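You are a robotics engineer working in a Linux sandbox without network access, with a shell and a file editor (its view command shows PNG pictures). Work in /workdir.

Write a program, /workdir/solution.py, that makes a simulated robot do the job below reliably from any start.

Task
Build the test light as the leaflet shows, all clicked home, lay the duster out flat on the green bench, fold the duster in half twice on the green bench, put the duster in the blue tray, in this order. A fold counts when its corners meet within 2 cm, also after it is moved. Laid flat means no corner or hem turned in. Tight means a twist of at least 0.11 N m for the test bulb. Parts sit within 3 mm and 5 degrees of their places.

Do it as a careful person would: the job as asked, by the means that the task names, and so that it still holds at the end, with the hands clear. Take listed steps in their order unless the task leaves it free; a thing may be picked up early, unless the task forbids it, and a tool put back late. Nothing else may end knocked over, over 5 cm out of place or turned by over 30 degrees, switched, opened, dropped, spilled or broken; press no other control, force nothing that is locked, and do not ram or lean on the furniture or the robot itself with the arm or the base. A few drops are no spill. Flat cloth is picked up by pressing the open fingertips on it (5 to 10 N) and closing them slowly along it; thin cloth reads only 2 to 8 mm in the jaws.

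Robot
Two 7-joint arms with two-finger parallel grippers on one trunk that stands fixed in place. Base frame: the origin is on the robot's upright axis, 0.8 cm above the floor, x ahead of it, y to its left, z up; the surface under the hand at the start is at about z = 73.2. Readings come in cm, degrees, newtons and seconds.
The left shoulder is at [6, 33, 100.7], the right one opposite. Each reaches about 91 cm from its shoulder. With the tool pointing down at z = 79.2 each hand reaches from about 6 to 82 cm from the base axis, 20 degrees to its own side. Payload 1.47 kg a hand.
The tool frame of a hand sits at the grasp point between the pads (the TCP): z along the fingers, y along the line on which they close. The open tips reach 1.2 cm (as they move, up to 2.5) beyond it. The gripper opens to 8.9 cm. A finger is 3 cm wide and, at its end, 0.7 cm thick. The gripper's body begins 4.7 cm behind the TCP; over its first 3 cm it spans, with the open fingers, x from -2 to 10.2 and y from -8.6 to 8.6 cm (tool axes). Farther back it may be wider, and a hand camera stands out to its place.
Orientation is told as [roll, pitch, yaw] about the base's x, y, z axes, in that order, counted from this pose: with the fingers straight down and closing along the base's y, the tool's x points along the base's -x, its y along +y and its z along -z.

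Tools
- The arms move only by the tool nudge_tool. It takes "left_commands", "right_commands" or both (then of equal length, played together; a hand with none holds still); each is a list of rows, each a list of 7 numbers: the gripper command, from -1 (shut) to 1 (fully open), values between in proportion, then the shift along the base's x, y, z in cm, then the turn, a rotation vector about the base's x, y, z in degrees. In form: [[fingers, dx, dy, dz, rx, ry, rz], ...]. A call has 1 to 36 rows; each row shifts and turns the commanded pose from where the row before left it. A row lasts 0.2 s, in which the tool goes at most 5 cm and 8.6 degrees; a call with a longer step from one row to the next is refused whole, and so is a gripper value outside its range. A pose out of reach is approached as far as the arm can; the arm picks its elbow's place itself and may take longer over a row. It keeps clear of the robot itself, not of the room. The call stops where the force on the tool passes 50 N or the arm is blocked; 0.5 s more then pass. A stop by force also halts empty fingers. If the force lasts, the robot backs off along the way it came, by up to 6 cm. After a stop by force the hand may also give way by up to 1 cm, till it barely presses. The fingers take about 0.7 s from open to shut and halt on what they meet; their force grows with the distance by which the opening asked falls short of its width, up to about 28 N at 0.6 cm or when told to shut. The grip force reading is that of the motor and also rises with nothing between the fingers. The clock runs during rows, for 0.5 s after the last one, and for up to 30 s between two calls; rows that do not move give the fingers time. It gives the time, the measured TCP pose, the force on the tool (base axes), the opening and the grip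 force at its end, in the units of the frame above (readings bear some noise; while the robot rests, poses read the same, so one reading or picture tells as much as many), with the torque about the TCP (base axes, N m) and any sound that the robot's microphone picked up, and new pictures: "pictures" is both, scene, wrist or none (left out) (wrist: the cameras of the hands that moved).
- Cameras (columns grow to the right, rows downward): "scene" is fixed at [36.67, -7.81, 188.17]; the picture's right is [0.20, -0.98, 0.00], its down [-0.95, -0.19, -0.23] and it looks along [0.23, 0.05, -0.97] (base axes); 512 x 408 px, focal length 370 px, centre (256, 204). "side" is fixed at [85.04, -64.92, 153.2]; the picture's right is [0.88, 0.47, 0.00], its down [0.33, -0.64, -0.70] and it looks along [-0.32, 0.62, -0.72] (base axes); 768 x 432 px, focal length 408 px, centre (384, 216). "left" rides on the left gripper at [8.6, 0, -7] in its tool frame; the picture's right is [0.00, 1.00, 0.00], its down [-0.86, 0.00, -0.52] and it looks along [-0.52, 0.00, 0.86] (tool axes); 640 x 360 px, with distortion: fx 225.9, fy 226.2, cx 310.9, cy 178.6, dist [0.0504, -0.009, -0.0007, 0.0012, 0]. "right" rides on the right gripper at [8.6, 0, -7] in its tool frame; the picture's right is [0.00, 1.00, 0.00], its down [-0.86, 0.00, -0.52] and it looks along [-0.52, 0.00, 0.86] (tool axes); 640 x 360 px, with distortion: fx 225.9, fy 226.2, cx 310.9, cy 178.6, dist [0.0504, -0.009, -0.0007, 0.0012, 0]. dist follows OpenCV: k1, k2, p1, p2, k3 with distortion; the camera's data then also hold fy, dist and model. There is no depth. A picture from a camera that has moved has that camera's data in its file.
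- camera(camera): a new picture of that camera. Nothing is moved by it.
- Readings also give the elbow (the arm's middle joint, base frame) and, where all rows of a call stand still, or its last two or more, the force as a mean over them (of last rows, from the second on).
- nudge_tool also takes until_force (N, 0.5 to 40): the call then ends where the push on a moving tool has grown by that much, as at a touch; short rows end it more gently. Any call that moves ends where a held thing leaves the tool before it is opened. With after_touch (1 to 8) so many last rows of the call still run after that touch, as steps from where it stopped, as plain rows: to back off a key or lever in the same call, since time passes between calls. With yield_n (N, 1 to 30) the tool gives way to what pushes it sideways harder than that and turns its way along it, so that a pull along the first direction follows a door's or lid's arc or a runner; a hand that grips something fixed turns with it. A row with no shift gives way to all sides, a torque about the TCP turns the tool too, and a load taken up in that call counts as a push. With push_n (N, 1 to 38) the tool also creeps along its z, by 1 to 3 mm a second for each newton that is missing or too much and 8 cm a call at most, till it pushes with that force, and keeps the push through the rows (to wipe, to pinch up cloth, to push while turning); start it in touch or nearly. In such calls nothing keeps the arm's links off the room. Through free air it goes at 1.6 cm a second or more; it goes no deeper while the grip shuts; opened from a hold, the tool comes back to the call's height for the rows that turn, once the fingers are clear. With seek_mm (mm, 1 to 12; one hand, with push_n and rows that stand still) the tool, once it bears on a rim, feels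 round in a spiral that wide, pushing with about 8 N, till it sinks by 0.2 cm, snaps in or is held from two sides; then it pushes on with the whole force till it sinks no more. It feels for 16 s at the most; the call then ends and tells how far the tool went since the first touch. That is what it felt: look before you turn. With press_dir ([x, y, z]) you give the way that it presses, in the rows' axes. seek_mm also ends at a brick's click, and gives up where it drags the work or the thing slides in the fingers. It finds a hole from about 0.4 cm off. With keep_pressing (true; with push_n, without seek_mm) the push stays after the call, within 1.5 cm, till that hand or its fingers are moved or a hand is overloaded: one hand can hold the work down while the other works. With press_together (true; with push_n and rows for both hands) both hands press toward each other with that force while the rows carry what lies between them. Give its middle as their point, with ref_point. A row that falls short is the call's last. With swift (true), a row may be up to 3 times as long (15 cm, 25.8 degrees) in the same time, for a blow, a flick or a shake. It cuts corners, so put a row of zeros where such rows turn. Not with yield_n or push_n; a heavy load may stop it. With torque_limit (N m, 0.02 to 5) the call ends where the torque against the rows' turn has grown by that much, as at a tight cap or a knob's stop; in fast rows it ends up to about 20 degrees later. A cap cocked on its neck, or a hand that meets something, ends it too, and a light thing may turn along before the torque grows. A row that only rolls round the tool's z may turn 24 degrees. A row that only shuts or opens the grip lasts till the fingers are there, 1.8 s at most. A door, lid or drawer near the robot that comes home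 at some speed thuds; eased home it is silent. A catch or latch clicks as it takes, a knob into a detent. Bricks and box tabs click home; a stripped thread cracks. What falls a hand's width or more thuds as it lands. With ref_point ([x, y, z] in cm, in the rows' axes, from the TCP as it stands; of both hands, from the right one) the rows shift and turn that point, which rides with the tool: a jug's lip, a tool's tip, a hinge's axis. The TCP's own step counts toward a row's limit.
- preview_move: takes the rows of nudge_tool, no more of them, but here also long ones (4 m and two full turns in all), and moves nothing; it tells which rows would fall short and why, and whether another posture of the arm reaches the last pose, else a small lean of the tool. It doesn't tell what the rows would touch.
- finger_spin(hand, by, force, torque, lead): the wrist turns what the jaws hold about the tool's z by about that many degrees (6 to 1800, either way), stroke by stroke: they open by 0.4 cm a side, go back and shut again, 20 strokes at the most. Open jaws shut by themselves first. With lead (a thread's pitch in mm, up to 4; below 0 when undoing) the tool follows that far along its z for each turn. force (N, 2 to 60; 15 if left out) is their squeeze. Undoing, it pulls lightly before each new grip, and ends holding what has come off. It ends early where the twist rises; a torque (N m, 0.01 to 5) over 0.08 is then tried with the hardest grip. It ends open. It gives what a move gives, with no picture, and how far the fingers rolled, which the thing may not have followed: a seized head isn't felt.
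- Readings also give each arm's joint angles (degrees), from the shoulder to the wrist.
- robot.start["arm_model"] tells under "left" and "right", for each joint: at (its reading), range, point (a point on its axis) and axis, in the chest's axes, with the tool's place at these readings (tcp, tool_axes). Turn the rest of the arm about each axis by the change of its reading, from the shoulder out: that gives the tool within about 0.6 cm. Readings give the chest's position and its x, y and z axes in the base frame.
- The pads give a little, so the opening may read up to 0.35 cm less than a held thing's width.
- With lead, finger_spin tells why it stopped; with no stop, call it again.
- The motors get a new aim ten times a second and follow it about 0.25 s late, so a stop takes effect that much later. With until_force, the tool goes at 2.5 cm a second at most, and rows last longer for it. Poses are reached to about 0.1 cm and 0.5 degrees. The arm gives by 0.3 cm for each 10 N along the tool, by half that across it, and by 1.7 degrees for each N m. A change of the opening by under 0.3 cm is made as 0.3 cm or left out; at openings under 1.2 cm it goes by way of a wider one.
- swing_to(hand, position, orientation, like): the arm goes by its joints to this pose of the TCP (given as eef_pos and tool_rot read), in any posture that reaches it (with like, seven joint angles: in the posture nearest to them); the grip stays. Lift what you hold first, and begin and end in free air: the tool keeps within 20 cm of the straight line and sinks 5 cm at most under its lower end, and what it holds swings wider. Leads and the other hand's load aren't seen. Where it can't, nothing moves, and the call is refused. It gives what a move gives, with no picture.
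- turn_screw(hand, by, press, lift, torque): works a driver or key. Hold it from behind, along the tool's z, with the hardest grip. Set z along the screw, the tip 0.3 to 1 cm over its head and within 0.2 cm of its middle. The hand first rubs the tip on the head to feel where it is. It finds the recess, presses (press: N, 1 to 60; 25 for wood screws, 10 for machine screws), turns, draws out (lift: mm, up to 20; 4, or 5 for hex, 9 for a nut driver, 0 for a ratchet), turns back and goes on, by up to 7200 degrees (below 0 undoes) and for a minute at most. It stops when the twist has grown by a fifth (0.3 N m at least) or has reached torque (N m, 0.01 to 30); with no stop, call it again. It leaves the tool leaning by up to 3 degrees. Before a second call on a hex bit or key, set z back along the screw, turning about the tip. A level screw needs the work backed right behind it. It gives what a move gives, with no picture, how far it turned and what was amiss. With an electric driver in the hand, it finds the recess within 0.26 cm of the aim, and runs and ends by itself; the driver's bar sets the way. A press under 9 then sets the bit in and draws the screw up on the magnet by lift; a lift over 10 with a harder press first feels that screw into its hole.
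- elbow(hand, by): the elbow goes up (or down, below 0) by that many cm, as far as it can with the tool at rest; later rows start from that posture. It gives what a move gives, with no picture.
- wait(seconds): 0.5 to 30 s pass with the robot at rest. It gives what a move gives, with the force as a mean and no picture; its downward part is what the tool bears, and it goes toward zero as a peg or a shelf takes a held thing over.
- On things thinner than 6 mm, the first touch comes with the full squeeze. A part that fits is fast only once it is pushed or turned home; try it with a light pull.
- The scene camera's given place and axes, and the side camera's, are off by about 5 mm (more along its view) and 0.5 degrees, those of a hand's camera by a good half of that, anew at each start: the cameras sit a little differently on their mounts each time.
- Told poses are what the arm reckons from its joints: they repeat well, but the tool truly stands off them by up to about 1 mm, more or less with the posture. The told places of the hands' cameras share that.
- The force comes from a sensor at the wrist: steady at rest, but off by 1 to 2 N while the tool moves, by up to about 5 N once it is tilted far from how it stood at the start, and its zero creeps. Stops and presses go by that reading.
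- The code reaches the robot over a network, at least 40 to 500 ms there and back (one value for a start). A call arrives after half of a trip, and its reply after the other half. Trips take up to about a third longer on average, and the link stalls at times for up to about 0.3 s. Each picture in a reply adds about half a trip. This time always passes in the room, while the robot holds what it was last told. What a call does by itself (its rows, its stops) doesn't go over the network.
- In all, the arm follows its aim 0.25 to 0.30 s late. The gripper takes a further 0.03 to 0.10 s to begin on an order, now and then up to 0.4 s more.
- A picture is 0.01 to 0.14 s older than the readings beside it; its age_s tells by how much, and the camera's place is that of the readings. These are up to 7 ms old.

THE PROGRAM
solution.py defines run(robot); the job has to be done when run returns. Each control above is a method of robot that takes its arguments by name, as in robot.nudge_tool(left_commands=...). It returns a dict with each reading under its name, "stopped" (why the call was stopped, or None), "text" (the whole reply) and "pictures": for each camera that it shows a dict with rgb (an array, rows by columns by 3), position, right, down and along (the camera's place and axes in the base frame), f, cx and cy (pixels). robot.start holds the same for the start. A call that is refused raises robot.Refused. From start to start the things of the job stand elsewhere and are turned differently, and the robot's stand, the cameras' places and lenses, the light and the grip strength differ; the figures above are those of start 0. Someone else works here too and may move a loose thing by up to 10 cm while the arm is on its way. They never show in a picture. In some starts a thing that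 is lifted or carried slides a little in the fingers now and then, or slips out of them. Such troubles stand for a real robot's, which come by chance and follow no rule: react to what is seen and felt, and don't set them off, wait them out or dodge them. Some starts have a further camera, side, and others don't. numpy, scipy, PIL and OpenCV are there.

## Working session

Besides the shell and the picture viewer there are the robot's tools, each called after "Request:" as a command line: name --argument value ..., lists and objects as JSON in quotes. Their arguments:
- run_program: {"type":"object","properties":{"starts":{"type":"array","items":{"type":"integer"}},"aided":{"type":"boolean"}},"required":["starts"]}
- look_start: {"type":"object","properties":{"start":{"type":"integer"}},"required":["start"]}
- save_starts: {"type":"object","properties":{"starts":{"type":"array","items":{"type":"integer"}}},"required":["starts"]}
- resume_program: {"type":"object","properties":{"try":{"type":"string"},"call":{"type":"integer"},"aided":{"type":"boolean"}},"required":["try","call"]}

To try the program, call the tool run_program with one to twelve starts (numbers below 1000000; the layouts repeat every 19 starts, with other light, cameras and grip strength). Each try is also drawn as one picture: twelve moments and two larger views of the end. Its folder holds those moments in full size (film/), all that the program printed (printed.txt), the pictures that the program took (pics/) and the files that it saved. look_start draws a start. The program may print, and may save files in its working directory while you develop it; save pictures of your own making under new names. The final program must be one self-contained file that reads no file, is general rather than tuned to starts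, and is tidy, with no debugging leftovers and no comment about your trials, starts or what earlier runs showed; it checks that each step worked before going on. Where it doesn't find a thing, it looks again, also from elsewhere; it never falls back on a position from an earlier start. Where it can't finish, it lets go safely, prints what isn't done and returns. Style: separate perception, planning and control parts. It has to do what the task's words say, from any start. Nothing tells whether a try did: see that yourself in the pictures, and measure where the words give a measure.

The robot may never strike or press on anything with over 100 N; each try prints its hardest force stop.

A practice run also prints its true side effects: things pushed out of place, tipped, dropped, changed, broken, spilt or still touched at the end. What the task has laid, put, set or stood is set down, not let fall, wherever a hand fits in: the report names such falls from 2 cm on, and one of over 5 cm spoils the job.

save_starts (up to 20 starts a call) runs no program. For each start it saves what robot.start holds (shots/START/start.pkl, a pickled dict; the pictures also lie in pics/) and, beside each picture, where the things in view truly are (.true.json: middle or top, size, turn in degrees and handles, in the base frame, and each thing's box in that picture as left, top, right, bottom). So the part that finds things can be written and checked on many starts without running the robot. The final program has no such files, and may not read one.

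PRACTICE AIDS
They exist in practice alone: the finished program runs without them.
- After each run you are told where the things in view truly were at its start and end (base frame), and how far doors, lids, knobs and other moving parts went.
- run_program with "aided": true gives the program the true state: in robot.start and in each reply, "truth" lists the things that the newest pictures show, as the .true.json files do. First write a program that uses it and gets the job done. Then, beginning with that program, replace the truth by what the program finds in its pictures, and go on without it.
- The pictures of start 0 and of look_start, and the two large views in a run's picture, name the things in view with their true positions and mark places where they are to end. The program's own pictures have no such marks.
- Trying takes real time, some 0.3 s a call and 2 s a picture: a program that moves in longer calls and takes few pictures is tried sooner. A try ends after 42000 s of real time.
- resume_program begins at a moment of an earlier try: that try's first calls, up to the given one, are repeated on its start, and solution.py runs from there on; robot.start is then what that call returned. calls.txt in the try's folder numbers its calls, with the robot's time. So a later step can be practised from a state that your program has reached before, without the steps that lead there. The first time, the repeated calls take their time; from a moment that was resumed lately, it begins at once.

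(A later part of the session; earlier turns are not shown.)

```bash
cd /workdir && tail -1 runs/018_start0/calls.txt; cat > dev/e3.py <<'E'
def run(robot):
    L,l,r,F=rig(robot)
    pos=lambda n:apply(inverse(F),TRUTH[n]['centre'])
    def rep(tag,x,n='test bulb'):
        l.view(); log(tag,pos(n)[2:],TRUTH[n]['yaw'],TRUTH[n]['tilt'],'H',pos('bulb holder')[2:],TRUTH['bulb holder']['yaw'],r.pose[:3,3],'F',r.read('wrist_force'),'T',r.read('ft_torque'),extra(x)[:90])
    rep('wait',L.call('wait',seconds=25))
    rep('push',r.fingers(*[0]*8,push_n=24,yield_n=1.5))
    for k in range(7):
        x=r.play([r.row(np.eye(4),pose_of(rotation=turn(-UP*8)))]*4,push_n=24,yield_n=1.5); rep('turn',x)
    rep('ease',r.fingers(*[0]*8,push_n=1,yield_n=1)); r.fingers(5.6,5.6); rep('open',L.reading); r.commanded=None
    r.move(raised(r.pose,4)); r.move(pose_of([0,5.5,15.2],attitude(150)),opening=1.2)
    rep('press',r.fingers(*[1.2]*16,push_n=36,yield_n=1.5)); rep('ease',r.fingers(*[1.2]*8,push_n=1,yield_n=1)); r.move(raised(r.pose,1)); r.commanded=None; r.fingers(6,6)
    r.move(pose_of([0,5.5,11.3],attitude(150))); rep('grip',r.fingers(4.8,0,0))
    rep('push',r.fingers(*[0]*8,push_n=24,yield_n=1.5))
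    for k in range(7):
        x=r.play([r.row(np.eye(4),pose_of(rotation=turn(-UP*5)))]*6,torque_limit=0.06); rep('turn',x)
        if x['stopped']: break
    for i in range(14):
        x=r.play([r.row(np.eye(4),pose_of(rotation=turn(-UP*4)))]); rep('step',x)
E
./build.sh dev/e3.py
```

```text
111 129.8 s camera
```

Request:
resume_program --try "017_start0" --call 62 --aided true

```text
start 0: the program ran to its end; ended at 204 s after 81 calls; force stops 0; side effects: wl bulb is still touched; picture: runs/019_start0/film.png
truly, at the start (base frame, cm): skirt ring middle [49.9, 7.2, 74.1], turned -20.0 degrees; bulb holder middle [47.7, -13.7, 75.2], turned -111.0 degrees; test bulb middle [46.7, -5.9, 75.1], turned -150.0 degrees; switch module middle [41.1, -17.2, 74.4], turned -87.0 degrees; fuse bridge middle [73.8, -14.7, 73.9], turned 166.0 degrees; pilot neon middle [56.5, 2.7, 73.9], turned -66.0 degrees; probe terminal middle [74.8, -7.2, 73.9], turned -104.0 degrees; duster middle [63.7, 20.2, 75.1], its own corners [[54.6, 23.7, 73.3], [59.8, 17.1, 73.3], [67.5, 6.4, 74.4], [69.7, 28.3, 73.3]], 32% lying open; green bench top [69.8, -27.5, 73.2], turned -94.0 degrees; blue tray top [60.3, 47.0, 73.6], turned -94.0 degrees; solder reel middle [55.4, -38.4, 77.5], turned -94.0 degrees; folded beige shorts middle [52.0, -40.7, 75.6], turned -93.0 degrees; folded beige shorts middle [50.0, -42.1, 74.0], turned -96.0 degrees; red tape middle [48.3, -46.4, 77.4], turned -94.0 degrees
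truly, at the end (base frame, cm): skirt ring middle [59.2, -2.8, 78.2], turned -53.0 degrees; bulb holder middle [59.1, -2.9, 77.5], turned 129.0 degrees; test bulb middle [59.2, -2.9, 81.5], turned 91.0 degrees; switch module middle [41.1, -17.2, 74.4], turned -87.0 degrees; fuse bridge middle [73.8, -14.7, 73.9], turned 166.0 degrees; pilot neon middle [56.5, 2.7, 73.9], turned -66.0 degrees; probe terminal middle [74.8, -7.2, 73.9], turned -104.0 degrees; duster middle [63.7, 20.2, 75.1], its own corners [[54.6, 23.7, 73.3], [59.8, 17.1, 73.3], [67.5, 6.4, 74.4], [69.7, 28.3, 73.3]], 32% lying open; green bench top [69.8, -27.5, 73.2], turned -94.0 degrees; blue tray top [60.3, 47.0, 73.6], turned -94.0 degrees; blue tray middle [60.3, 47.0, 74.6], turned -94.0 degrees; leaflet middle [93.1, -8.1, 86.5], turned -97.0 degrees; solder reel middle [55.4, -38.4, 77.5], turned -94.0 degrees; folded beige shorts middle [52.0, -40.7, 75.6], turned -93.0 degrees; folded beige shorts middle [50.0, -42.1, 74.0], turned -96.0 degrees
```

```bash
cd /workdir && cat runs/019_start0/log.txt
```

```text
  34 wait [8.7] -142.0 0 H [4.2] 163.0 [ 0.04  5.45 11.43] F [-0.3 -0.4  8.9] T [-0.02  0.01  0.  ] 
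  38 push [8.7] -142.0 0 H [4.2] 163.0 [ 0.05  5.46 11.4 ] F [-0.7 -1.  24.5] T [0.04 0.   0.  ] heard: pop
  40 turn [8.6] -173.0 0 H [4.2] 163.0 [ 0.    5.44 11.32] F [-1.4 -0.8 24.4] T [0.01 0.08 0.02] 
  43 turn [8.6] 155.0 0 H [4.2] 163.0 [-0.04  5.44 11.27] F [-1.   0.1 21.9] T [ 0.11 -0.02  0.04] 
  46 turn [8.6] 123.0 0 H [4.2] 163.0 [-0.07  5.45 11.19] F [-2.1 -0.9 23.6] T [0.03 0.01 0.03] 
  49 turn [8.5] 91.0 0 H [4.2] 163.0 [-0.09  5.5  11.13] F [ 0.1  0.5 22. ] T [ 0.15 -0.01  0.02] 
  52 turn [8.5] 59.0 0 H [4.2] 163.0 [-0.08  5.52 11.03] F [-0.1  0.6 22.3] T [0.02 0.   0.02] 
  54 turn [8.5] 27.0 0 H [4.2] 163.0 [-0.05  5.56 11.  ] F [-0.8  0.8 23.4] T [ 0.05 -0.02  0.02] 
  57 turn [8.4] -5.0 0 H [4.2] 163.0 [-0.03  5.57 10.92] F [-0.7  0.3 23.4] T [0.01 0.01 0.05] 
  61 ease [8.6] -5.0 2 H [4.4] 163.0 [-0.2   5.35 11.07] F [ 1.1 -0.1  2.9] T [ 0.04 -0.03  0.01] 
  63 open [8.6] -6.0 0 H [4.4] 162.0 [-0.28  5.33 10.88] F [ 0.  -0.4 -0.2] T [ 0.05 -0.01  0.01] 
  74 press [8.5] -5.0 2 H [4.3] 163.0 [ 0.26  5.51 14.79] F [-0.7 -1.3 36.3] T [0.01 0.03 0.  ] 
  78 ease [8.6] -5.0 1 H [4.4] 163.0 [-0.36  4.9  14.99] F [ 0.4 -0.5  2.1] T [ 0.11 -0.03  0.  ] 
  83 grip [8.6] -4.0 0 H [4.4] 164.0 [-0.    5.52 11.31] F [ 0.  -0.4 -0.4] T [ 0.08 -0.01  0.  ] 
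  87 push [8.5] -4.0 1 H [4.3] 164.0 [ 0.16  5.59 11.26] F [-0.9 -1.3 24. ] T [-0.06  0.07  0.  ] 
  91 turn [8.5] -34.0 1 H [4.3] 159.0 [ 0.1   5.57 11.23] F [-1.  -1.4 22.7] T [0.01 0.06 0.  ] 
  95 turn [8.5] -64.0 1 H [4.3] 155.0 [ 0.12  5.54 11.2 ] F [-1.1 -1.4 23. ] T [0.01 0.03 0.  ] 
  99 turn [8.5] -94.0 1 H [4.3] 151.0 [ 0.2   5.54 11.16] F [ 0.2 -1.5 21.2] T [ 0.02 -0.13  0.01] 
 103 turn [8.4] -124.0 2 H [4.3] 147.0 [ 0.2   5.44 11.12] F [ 0.6 -1.1 20.1] T [-0.03 -0.13  0.  ] 
 107 turn [8.4] -154.0 3 H [4.3] 144.0 [ 0.23  5.27 11.09] F [-1.  -3.8 20.5] T [-0.27  0.02  0.02] 
 112 turn [8.4] 176.0 2 H [4.3] 142.0 [ 0.12  5.26 11.01] F [-1.7 -3.1 20. ] T [-0.21  0.09  0.03] 
 115 turn [8.4] 146.0 1 H [4.3] 140.0 [ 0.05  5.47 10.94] F [-3.1 -1.9 20.4] T [-0.1   0.21  0.  ] 
 117 step [8.4] 143.0 0 H [4.3] 139.0 [ 0.01  5.48 10.94] F [-3.5 -1.7 20.2] T [-0.11  0.24  0.01] 
 119 step [8.4] 138.0 0 H [4.3] 138.0 [-0.    5.48 10.93] F [-2.3 -0.8 19.6] T [0.01 0.16 0.01] 
 121 step [8.4] 134.0 0 H [4.3] 138.0 [ 0.03  5.52 10.93] F [-2.9 -1.5 19.7] T [-0.07  0.19  0.  ] 
 123 step [8.4] 130.0 0 H [4.3] 137.0 [-0.    5.51 10.92] F [-2.8 -0.5 19.5] T [0.03 0.14 0.  ] 
 125 step [8.4] 126.0 0 H [4.3] 136.0 [-0.02  5.5  10.92] F [-2.  -0.3 18.1] T [0.06 0.16 0.01] 
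 126 step [8.3] 123.0 0 H [4.3] 135.0 [ 0.04  5.53 10.91] F [-2.4 -1.  18.9] T [0.02 0.15 0.01] 
 128 step [8.3] 118.0 0 H [4.3] 134.0 [ 0.01  5.49 10.91] F [-2.5 -1.  18.6] T [0.01 0.13 0.01] 
 130 step [8.3] 115.0 0 H [4.3] 133.0 [ 0.05  5.52 10.91] F [-2.2 -0.7 18.6] T [0.   0.15 0.01] 
 132 step [8.3] 111.0 0 H [4.3] 133.0 [ 0.01  5.5  10.9 ] F [-1.1  0.  18.1] T [0.06 0.04 0.  ] 
 134 step [8.3] 106.0 0 H [4.3] 132.0 [ 0.03  5.51 10.9 ] F [-1.3  0.3 18.2] T [0.08 0.04 0.01] 
 136 step [8.3] 102.0 0 H [4.3] 131.0 [ 0.02  5.51 10.9 ] F [-0.6 -0.6 18.3] T [0.03 0.06 0.02] 
 138 step [8.3] 99.0 0 H [4.3] 130.0 [ 0.01  5.5  10.89] F [-0.7 -0.4 18.3] T [0.   0.03 0.01] 
 140 step [8.3] 94.0 0 H [4.3] 129.0 [ 0.02  5.5  10.89] F [-1.1 -0.1 18.6] T [0.04 0.04 0.01] 
 142 step [8.3] 90.0 0 H [4.3] 129.0 [ 0.03  5.48 10.89] F [-0.6 -0.9 18.4] T [-0.04  0.    0.  ] 
```

```bash
cd /workdir
tail -1 runs/019_start0/calls.txt; cat > dev/e3.py <<'E'
def run(robot):
    L,l,r,F=rig(robot)
    pos=lambda n:apply(inverse(F),TRUTH[n]['centre'])
    def rep(tag,x,n='test bulb'):
        l.view(); log(tag,pos(n)[2:],TRUTH[n]['yaw'],TRUTH[n]['tilt'],'H',pos('bulb holder')[2:],TRUTH['bulb holder']['yaw'],r.pose[:3,3],'F',r.read('wrist_force'),'T',r.read('ft_torque')[2],extra(x)[:90]); return x
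    x=r.play([r.row(np.eye(4),pose_of(rotation=turn(-UP*5)))]*16,torque_limit=0.06); rep('turn',x)
    r.move(raised(r.pose,.8)); r.fingers(5.6,5.6); rep('open',L.reading); r.commanded=None
    for rnd in range(2):
        r.move(raised(r.pose,5)); r.swing(pose_of([0,5.5,16],attitude(150))); r.move(pose_of([0,5.5,14.9],attitude(150)),opening=1.5)
        for i in range(12):
            d=np.r_[[0,5.5]-r.pose[:2,3]-heading(r.outward(r.pose[:2,3]))*.2*(r.read('wrist_force')[2]>2),-.4]
            x=rep('press',r.play([r.row(np.eye(4),pose_of(d/2))]*2))
            if 'snap' in x['text'] or r.read('wrist_force')[2]>41: break
        r.play([r.row(np.eye(4),pose_of(np.r_[heading(30)*.25,.5]))]*6); rep('off',L.reading); r.commanded=None; r.move(raised(r.pose,1.5))
        r.swing(pose_of([0,5.5,16],attitude(150))); r.fingers(6,6)
        r.move(pose_of([0,5.5,11.0],attitude(150))); rep('grip',r.fingers(4.8,0,0))
        x=r.play([r.row(np.eye(4),pose_of(rotation=turn(-UP*5)))]*30,torque_limit=0.07); rep('turn',x)
        for i in range(8):
            x=r.play([r.row(np.eye(4),pose_of(rotation=turn(-UP*4)))]); rep('step',x)
        rep('open',r.fingers(5.6,5.6))
E
./build.sh dev/e3.py
```

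```text
143 203.8 s camera
```

Request:
resume_program --try "019_start0" --call 142 --aided true

```text
start 0: the program ran to its end; ended at 312 s after 119 calls; force stops 0; side effects: none; picture: runs/020_start0/film.png
truly, at the start (base frame, cm): skirt ring middle [49.9, 7.2, 74.1], turned -20.0 degrees; bulb holder middle [47.7, -13.7, 75.2], turned -111.0 degrees; test bulb middle [46.7, -5.9, 75.1], turned -150.0 degrees; switch module middle [41.1, -17.2, 74.4], turned -87.0 degrees; fuse bridge middle [73.8, -14.7, 73.9], turned 166.0 degrees; pilot neon middle [56.5, 2.7, 73.9], turned -66.0 degrees; probe terminal middle [74.8, -7.2, 73.9], turned -104.0 degrees; duster middle [63.7, 20.2, 75.1], its own corners [[54.6, 23.7, 73.3], [59.8, 17.1, 73.3], [67.5, 6.4, 74.4], [69.7, 28.3, 73.3]], 32% lying open; green bench top [69.8, -27.5, 73.2], turned -94.0 degrees; blue tray top [60.3, 47.0, 73.6], turned -94.0 degrees; solder reel middle [55.4, -38.4, 77.5], turned -94.0 degrees; folded beige shorts middle [52.0, -40.7, 75.6], turned -93.0 degrees; folded beige shorts middle [50.0, -42.1, 74.0], turned -96.0 degrees; red tape middle [48.3, -46.4, 77.4], turned -94.0 degrees
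truly, at the end (base frame, cm): skirt ring middle [58.5, -7.4, 78.3], turned 7.0 degrees; bulb holder middle [58.4, -6.4, 78.2], turned -175.0 degrees; test bulb middle [58.7, -10.3, 78.1], turned 4.0 degrees; switch module middle [41.1, -17.2, 74.4], turned -87.0 degrees; fuse bridge middle [73.8, -14.7, 73.9], turned 166.0 degrees; pilot neon middle [56.5, 2.7, 73.9], turned -66.0 degrees; probe terminal middle [74.8, -7.2, 73.9], turned -104.0 degrees; duster middle [63.7, 20.2, 75.1], its own corners [[54.6, 23.7, 73.3], [59.8, 17.1, 73.3], [67.5, 6.4, 74.4], [69.7, 28.3, 73.3]], 32% lying open; green bench top [69.8, -27.5, 73.2], turned -94.0 degrees; blue tray top [60.3, 47.0, 73.6], turned -94.0 degrees; blue tray middle [60.3, 47.0, 74.6], turned -94.0 degrees; leaflet middle [93.1, -8.1, 86.5], turned -97.0 degrees; solder reel middle [55.4, -38.4, 77.5], turned -94.0 degrees; folded beige shorts middle [52.0, -40.7, 75.6], turned -93.0 degrees; folded beige shorts middle [50.0, -42.1, 74.0], turned -96.0 degrees
```

```bash
cd /workdir && cat runs/020_start0/log.txt
```

```text
 126 turn [8.3] 28.0 5 H [4.4] 121.0 [-0.03  4.96 10.69] F [ 1.5 -3.6 17.3] T -0.01 right hand out of reach, approached as far as the arm can: row 14 (row 14: joint 7 at its 
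 130 open [8.3] 28.0 0 H [4.4] 121.0 [-0.16  4.94 10.76] F [-0.1 -0.5 -0.5] T 0.01 
 139 press [4.9] 4.0 90 H [5.] -175.0 [ 0.03  5.43 14.49] F [-0.1 -0.4 -0.3] T 0.01 
 141 press [4.9] 4.0 90 H [5.] -175.0 [ 0.01  5.58 14.11] F [-0.3 -0.4 -0.4] T 0.0 
 142 press [4.9] 4.0 90 H [5.] -175.0 [-0.04  5.45 13.7 ] F [-0.1 -0.3 -0.4] T 0.01 
 143 press [4.9] 4.0 90 H [5.] -175.0 [-0.04  5.45 13.26] F [-0.1 -0.4 -0.2] T 0.01 
 145 press [4.9] 4.0 90 H [5.] -175.0 [ 0.05  5.57 12.93] F [-0.2 -0.3 -0.3] T 0.01 
 146 press [4.9] 4.0 90 H [5.] -175.0 [ 0.    5.43 12.52] F [ 0.  -0.4 -0.5] T 0.01 
 147 press [4.9] 4.0 90 H [5.] -175.0 [-0.04  5.53 12.06] F [-0.2 -0.3 -0.2] T 0.0 
 149 press [4.9] 4.0 90 H [5.] -175.0 [-0.02  5.53 11.64] F [ 0.  -0.4 -0.4] T 0.0 
 150 press [4.9] 4.0 90 H [5.] -175.0 [ 0.05  5.44 11.33] F [-0.1 -0.4 -0.4] T 0.0 
 151 press [4.9] 4.0 90 H [5.] -175.0 [ 0.06  5.54 10.93] F [-0.1 -0.5 -0.2] T 0.01 
 152 press [4.9] 4.0 90 H [5.] -175.0 [-0.06  5.48 10.47] F [ 0.  -0.4 -0.4] T 0.01 
 154 press [4.9] 4.0 90 H [5.] -175.0 [ 0.03  5.49 10.08] F [ 0.  -0.5 -0.5] T 0.01 
 156 off [4.9] 4.0 90 H [5.] -175.0 [ 1.25  6.29 13.08] F [ 0.  -0.5 -0.5] T 0.0 
 160 grip [4.9] 4.0 90 H [5.] -175.0 [-0.02  5.52 10.95] F [-0.1 -0.3 -0.4] T 0.01 
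 166 turn [4.9] 4.0 90 H [5.] -175.0 [-0.01  5.53 11.03] F [-0.2 -0.8 -0.7] T 0.01 
 167 step [4.9] 4.0 90 H [5.] -175.0 [-0.    5.5  10.96] F [-0.3 -0.6 -0.4] T 0.01 
 168 step [4.9] 4.0 90 H [5.] -175.0 [ 0.06  5.52 11.06] F [ 0.  -0.6 -0.3] T 0.01 
 170 step [4.9] 4.0 90 H [5.] -175.0 [ 0.04  5.55 10.95] F [ 0.  -0.4 -0.6] T 0.01 
 171 step [4.9] 4.0 90 H [5.] -175.0 [ 0.01  5.5  11.02] F [ 0.  -0.5 -0.7] T 0.01 
 172 step [4.9] 4.0 90 H [5.] -175.0 [-0.    5.53 11.02] F [-0.1 -0.7 -0.5] T 0.02 
 173 step [4.9] 4.0 90 H [5.] -175.0 [-0.    5.53 11.03] F [-0.1 -0.5 -0.6] T 0.0 
 175 step [4.9] 4.0 90 H [5.] -175.0 [ 0.02  5.51 11.04] F [ 0.1 -0.5 -0.3] T 0.0 
 176 step [4.9] 4.0 90 H [5.] -175.0 [ 0.01  5.54 10.95] F [-0.3 -0.5 -0.5] T 0.01 
 177 open [4.9] 4.0 90 H [5.] -175.0 [-0.    5.54 11.03] F [-0.1 -0.6 -0.6] T 0.01 
 188 press [4.9] 4.0 90 H [5.] -175.0 [-0.04  5.45 14.44] F [ 0.  -0.5 -0.4] T 0.02 
 189 press [4.9] 4.0 90 H [5.] -175.0 [ 0.01  5.46 14.13] F [ 0.  -0.4 -0.6] T 0.01 
 191 press [4.9] 4.0 90 H [5.] -175.0 [ 0.    5.58 13.7 ] F [-0.3 -0.3 -0.4] T 0.01 
 192 press [4.9] 4.0 90 H [5.] -175.0 [ 0.02  5.47 13.25] F [-0.3 -0.4 -0.5] T 0.01 
 193 press [4.9] 4.0 90 H [5.] -175.0 [ 0.04  5.49 12.91] F [-0.1 -0.2 -0.6] T 0.02 
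 194 press [4.9] 4.0 90 H [5.] -175.0 [-0.03  5.55 12.52] F [-0.2 -0.6 -0.7] T 0.02 
 196 press [4.9] 4.0 90 H [5.] -175.0 [ 0.01  5.42 12.04] F [-0.3 -0.4 -0.7] T 0.01 
 197 press [4.9] 4.0 90 H [5.] -175.0 [-0.03  5.57 11.66] F [-0.1 -0.5 -0.5] T 0.01 
 198 press [4.9] 4.0 90 H [5.] -175.0 [ 0.04  5.48 11.3 ] F [-0.3 -0.4 -0.6] T 0.01 
 199 press [4.9] 4.0 90 H [5.] -175.0 [-0.07  5.46 10.9 ] F [-0.2 -0.5 -0.7] T 0.01 
 200 press [4.9] 4.0 90 H [5.] -175.0 [ 0.02  5.49 10.55] F [-0.1 -0.5 -0.6] T 0.0 
 201 press [4.9] 4.0 90 H [5.] -175.0 [ 0.03  5.5  10.04] F [-0.3 -0.7 -0.5] T 0.01 
 203 off [4.9] 4.0 90 H [5.] -175.0 [ 1.28  6.3  13.06] F [-0.1 -0.5 -0.7] T 0.01 
 208 grip [4.9] 4.0 90 H [5.] -175.0 [ 0.04  5.52 10.98] F [-0.1 -0.6 -0.6] T 0.01 
 214 turn [4.9] 4.0 90 H [5.] -175.0 [ 0.    5.45 10.98] F [ 0.  -0.7 -0.7] T 0.01 
 215 step [4.9] 4.0 90 H [5.] -175.0 [ 0.    5.46 11.01] F [-0.1 -0.7 -0.7] T 0.01 
 216 step [4.9] 4.0 90 H [5.] -175.0 [ 0.01  5.45 11.01] F [-0.2 -0.5 -0.7] T 0.01 
 217 step [4.9] 4.0 90 H [5.] -175.0 [ 0.01  5.46 11.02] F [ 0.1 -0.4 -0.6] T 0.01 
 219 step [4.9] 4.0 90 H [5.] -175.0 [-0.01  5.49 11.02] F [-0.2 -0.6 -0.6] T 0.01 
 220 step [4.9] 4.0 90 H [5.] -175.0 [ 0.01  5.46 11.03] F [-0.2 -0.6 -0.7] T 0.01 
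 221 step [4.9] 4.0 90 H [5.] -175.0 [ 0.03  5.47 11.07] F [ 0.  -0.6 -0.5] T 0.02 
 222 step [4.9] 4.0 90 H [5.] -175.0 [ 0.02  5.5  11.07] F [-0.2 -0.4 -0.5] T 0.01 
 223 step [4.9] 4.0 90 H [5.] -175.0 [ 0.03  5.49 11.07] F [-0.2 -0.6 -0.8] T 0.0 
 225 open [4.9] 4.0 90 H [5.] -175.0 [ 0.03  5.49 11.07] F [-0.2 -0.4 -0.7] T 0.01 
```

```bash
cd /workdir && python - <<'E'
s=open('dev/e3.py').read()
a=s.index("    x=r.play([r.row(np.eye(4),pose_of(rotation=turn(-UP*5)))]*16"); b=s.index("    for rnd")
s=s[:a]+"    r.fingers(*[0]*8,push_n=1,yield_n=1); rep('open',r.fingers(7,7))\n"+s[b:]
s=s.replace("r.move(raised(r.pose,5)); r.swing(pose_of([0,5.5,16],attitude(150)));","r.move(raised(r.pose,5),pose_of([0,5.5,16],attitude(150))); r.fingers(1.5,1.5); r.commanded=None;")
s=s.replace("r.swing(pose_of([0,5.5,16],attitude(150))); r.fingers(6,6)","r.fingers(7,7); r.commanded=None")
s=s.replace(">41: break",">41: break\n            if TRUTH['test bulb']['tilt']>20: return").replace("r.fingers(5.6,5.6)","r.fingers(7,7)")
open('dev/e3.py','w').write(s)
E
./build.sh dev/e3.py
```

```text
(no output)
```

Request:
resume_program --try "019_start0" --call 142 --aided true

```text
start 0: the program ran to its end; ended at 312 s after 116 calls; force stops 2, the hardest at 50 N; side effects: none; picture: runs/021_start0/film.png
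truly, at the start (base frame, cm): skirt ring middle [49.9, 7.2, 74.1], turned -20.0 degrees; bulb holder middle [47.7, -13.7, 75.2], turned -111.0 degrees; test bulb middle [46.7, -5.9, 75.1], turned -150.0 degrees; switch module middle [41.1, -17.2, 74.4], turned -87.0 degrees; fuse bridge middle [73.8, -14.7, 73.9], turned 166.0 degrees; pilot neon middle [56.5, 2.7, 73.9], turned -66.0 degrees; probe terminal middle [74.8, -7.2, 73.9], turned -104.0 degrees; duster middle [63.7, 20.2, 75.1], its own corners [[54.6, 23.7, 73.3], [59.8, 17.1, 73.3], [67.5, 6.4, 74.4], [69.7, 28.3, 73.3]], 32% lying open; green bench top [69.8, -27.5, 73.2], turned -94.0 degrees; blue tray top [60.3, 47.0, 73.6], turned -94.0 degrees; solder reel middle [55.4, -38.4, 77.5], turned -94.0 degrees; folded beige shorts middle [52.0, -40.7, 75.6], turned -93.0 degrees; folded beige shorts middle [50.0, -42.1, 74.0], turned -96.0 degrees; red tape middle [48.3, -46.4, 77.4], turned -94.0 degrees
truly, at the end (base frame, cm): skirt ring middle [59.1, -2.9, 78.3], turned -53.0 degrees; bulb holder middle [59.1, -2.9, 77.6], turned 128.0 degrees; test bulb middle [59.1, -2.9, 81.5], turned 89.0 degrees; switch module middle [41.1, -17.2, 74.4], turned -87.0 degrees; fuse bridge middle [73.8, -14.7, 73.9], turned 166.0 degrees; pilot neon middle [56.5, 2.7, 73.9], turned -66.0 degrees; probe terminal middle [74.8, -7.2, 73.9], turned -104.0 degrees; duster middle [63.7, 20.2, 75.1], its own corners [[54.6, 23.7, 73.3], [59.8, 17.1, 73.3], [67.5, 6.4, 74.4], [69.7, 28.3, 73.3]], 32% lying open; green bench top [69.8, -27.5, 73.2], turned -94.0 degrees; blue tray top [60.3, 47.0, 73.6], turned -94.0 degrees; blue tray middle [60.3, 47.0, 74.6], turned -94.0 degrees; leaflet middle [93.1, -8.1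, 86.5], turned -97.0 degrees; solder reel middle [55.4, -38.4, 77.5], turned -94.0 degrees; folded beige shorts middle [52.0, -40.7, 75.6], turned -93.0 degrees; folded beige shorts middle [50.0, -42.1, 74.0], turned -96.0 degrees
```

```bash
cd /workdir && cat runs/021_start0/log.txt
```

```text
  10 open [8.3] 89.0 0 H [4.4] 127.0 [-0.19  5.24 10.79] F [-0.1 -0.6 -0.4] T 0.01 
  19 press [8.3] 89.0 0 H [4.4] 127.0 [ 0.02  5.52 14.65] F [-0.2 -0.5  1.4] T 0.01 
  21 press [8.3] 89.0 0 H [4.4] 127.0 [ 0.03  5.58 14.62] F [-0.8 -1.1  7. ] T 0.01 
  23 press [8.3] 89.0 0 H [4.3] 127.0 [ 0.02  5.47 14.6 ] F [-0.6 -0.3 11.4] T 0.01 
  25 press [8.3] 89.0 1 H [4.3] 127.0 [-0.08  5.46 14.58] F [ 0.  -0.9 16.5] T 0.0 
  27 press [8.3] 89.0 1 H [4.3] 127.0 [-0.1   5.47 14.6 ] F [-0.1 -1.4 20.5] T 0.0 
  29 press [8.3] 89.0 0 H [4.3] 127.0 [-0.04  5.43 14.59] F [-1.1 -1.1 26. ] T 0.0 
  31 press [8.3] 89.0 1 H [4.3] 127.0 [-0.15  5.44 14.55] F [-1.1 -1.1 29.8] T 0.0 
  32    # 21 nudge_tool STOPPED stopped in row 2 (right hand): the force on the tool passed its limit at 50 N (the readings are from after the stop); the commanded pose is now the measured one
  33 press [8.2] 89.0 1 H [4.2] 127.0 [-0.11  5.39 14.55] F [-0.3 -0.8  1.2] T 0.01 stopped in row 2 (right hand): the force on the tool passed its limit at 50 N (the reading
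  35 press [8.3] 89.0 1 H [4.4] 127.0 [ 0.12  5.64 14.64] F [-1.5 -1.7  8.8] T 0.01 
  37 press [8.3] 89.0 0 H [4.3] 127.0 [-0.04  5.45 14.56] F [-1.  -1.4 13.4] T 0.01 
  40 press [8.3] 89.0 1 H [4.3] 127.0 [-0.08  5.47 14.54] F [-1.2 -1.6 17.6] T 0.0 
  42 press [8.3] 89.0 2 H [4.3] 127.0 [-0.05  5.5  14.53] F [-0.4 -1.1 20.9] T 0.01 
  45 off [8.3] 90.0 0 H [4.4] 128.0 [ 0.75  5.88 15.78] F [-0.2 -0.4 -0.6] T 0.01 
  51 grip [8.3] 90.0 0 H [4.4] 128.0 [-0.    5.54 11.  ] F [-0.1 -0.4 -0.6] T 0.0 
  62 turn [8.3] -60.0 0 H [4.4] -22.0 [ 0.    5.55 10.99] F [ 0.  -0.8 -0.5] T 0.0 
  64 step [8.3] -64.0 0 H [4.4] -25.0 [ 0.    5.55 10.99] F [ 0.  -0.7 -0.5] T 0.0 
  66 step [8.3] -68.0 0 H [4.4] -30.0 [ 0.    5.55 10.99] F [-0.1 -0.7 -0.5] T 0.0 
  68 step [8.3] -72.0 0 H [4.4] -33.0 [ 0.04  5.53 10.99] F [ 0.  -0.5 -0.6] T 0.01 
  69 step [8.3] -76.0 0 H [4.4] -38.0 [-0.    5.54 10.99] F [ 0.  -1.1 -0.4] T 0.02 
  71 step [8.3] -80.0 0 H [4.4] -42.0 [ 0.01  5.51 10.99] F [-0.3 -0.6 -0.3] T 0.01 
  73 step [8.3] -84.0 0 H [4.4] -46.0 [-0.02  5.56 10.99] F [-0.1 -1.6 -0.3] T 0.01 
  75 step [8.3] -88.0 0 H [4.4] -50.0 [-0.02  5.56 10.99] F [ 0.1 -2.2 -0.5] T 0.01 
  77 step [8.3] -92.0 0 H [4.4] -53.0 [-0.03  5.55 10.99] F [ 0.1 -0.9 -0.5] T 0.0 
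  79 open [8.3] -92.0 0 H [4.4] -53.0 [-0.03  5.55 10.99] F [-0.2 -0.5 -0.5] T 0.01 
  92 press [8.3] -92.0 0 H [4.4] -53.0 [ 0.04  5.5  14.61] F [ 0.  -0.7  3. ] T 0.02 
  94 press [8.3] -92.0 1 H [4.4] -53.0 [-0.1   5.38 14.59] F [0.9 0.1 7.6] T 0.01 
  96 press [8.3] -92.0 0 H [4.3] -53.0 [-0.05  5.43 14.59] F [ 0.4 -0.4 13. ] T 0.02 
  98 press [8.3] -92.0 1 H [4.3] -53.0 [-0.05  5.37 14.57] F [ 0.4 -0.3 18.6] T 0.01 
 101 press [8.3] -92.0 1 H [4.3] -54.0 [-0.15  5.35 14.55] F [ 0.5 -0.7 24. ] T 0.01 
 103 press [8.3] -92.0 0 H [4.3] -54.0 [-0.08  5.37 14.55] F [-0.7 -1.2 29.5] T 0.01 
 104    # 74 nudge_tool STOPPED stopped in row 2 (right hand): the force on the tool passed its limit at 50 N (the readings are from after the stop); the commanded pose is now the measured one
 104 press [8.2] -92.0 0 H [4.2] -54.0 [-0.03  5.37 14.53] F [-0.6 -0.5  1.1] T 0.02 stopped in row 2 (right hand): the force on the tool passed its limit at 50 N (the reading
 107 press [8.2] -92.0 1 H [4.3] -53.0 [ 0.08  5.51 14.56] F [-1.7 -1.9  7.6] T 0.01 
 109 press [8.2] -92.0 0 H [4.2] -54.0 [-0.06  5.38 14.49] F [-0.9 -1.6 11.1] T 0.03 
 111 press [8.2] -92.0 0 H [4.2] -54.0 [-0.09  5.38 14.49] F [-0.2 -1.6 16.3] T 0.02 
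 113 press [8.2] -92.0 0 H [4.2] -54.0 [-0.07  5.39 14.48] F [-1.7 -2.4 22.2] T 0.01 
 115 press [8.2] -92.0 0 H [4.2] -54.0 [-0.09  5.39 14.47] F [-2.  -2.8 26.8] T 0.03 
 119 off [8.3] -89.0 0 H [4.4] -50.0 [ 0.7   6.19 15.44] F [ 0.  -0.5 -0.8] T 0.01 
 123 grip [8.4] -89.0 1 H [4.4] -50.0 [-0.06  5.42 11.  ] F [-0.2 -0.6 -0.6] T 0.01 
 133 turn [8.4] 121.0 1 H [4.4] 160.0 [-0.05  5.53 10.99] F [-0.3  1.  -0.6] T 0.0 
 135 step [8.3] 117.0 0 H [4.4] 156.0 [-0.05  5.46 11.01] F [-0.4  1.5 -0.8] T 0.01 
 137 step [8.4] 113.0 0 H [4.4] 152.0 [-0.05  5.5  11.01] F [-0.4  1.1 -0.8] T 0.01 
 139 step [8.3] 109.0 0 H [4.4] 148.0 [-0.05  5.49 11.01] F [-0.2  0.8 -0.6] T 0.01 
 141 step [8.3] 105.0 0 H [4.4] 144.0 [-0.03  5.5  11.01] F [-0.2  1.1 -0.6] T 0.02 
 143 step [8.3] 101.0 0 H [4.4] 140.0 [-0.02  5.45 11.  ] F [-0.3  1.4 -0.6] T 0.02 
 145 step [8.4] 97.0 0 H [4.4] 136.0 [-0.02  5.52 11.  ] F [-0.3  0.9 -0.6] T 0.01 
 147 step [8.3] 93.0 0 H [4.4] 132.0 [-0.01  5.48 10.99] F [-0.4  1.7 -0.5] T 0.01 
 148 step [8.3] 89.0 0 H [4.4] 128.0 [ 0.02  5.49 11.  ] F [-0.2  0.5 -0.6] T 0.01 
 150 open [8.3] 89.0 0 H [4.4] 128.0 [-0.05  5.46 11.01] F [-0.2 -0.4 -0.5] T 0.01 
```

```bash
cd /workdir && ls -R src dev | head -50 && cat build.sh && wc -l src/*.py
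```

```text
dev:
base0.py
cl0.py
crops.py
e1.py
e2.py
e3.py
hooks.py
kin0.py
lay.py
lib.py
mont.py
pic.py
t1.py
tops.py

src:
00_head.py
10_models.py
20_view.py
40_arm.py
60_hand.py
#!/bin/bash
cd /workdir
if [ $# -eq 0 ]; then cat src/*.py > solution.py; else cat src/*.py dev/hooks.py "$@" > solution.py; fi
cat src/*.py dev/hooks.py > dev/lib.py
python -m py_compile solution.py
  106 src/00_head.py
    8 src/10_models.py
   50 src/20_view.py
   45 src/40_arm.py
  116 src/60_hand.py
  325 total
```

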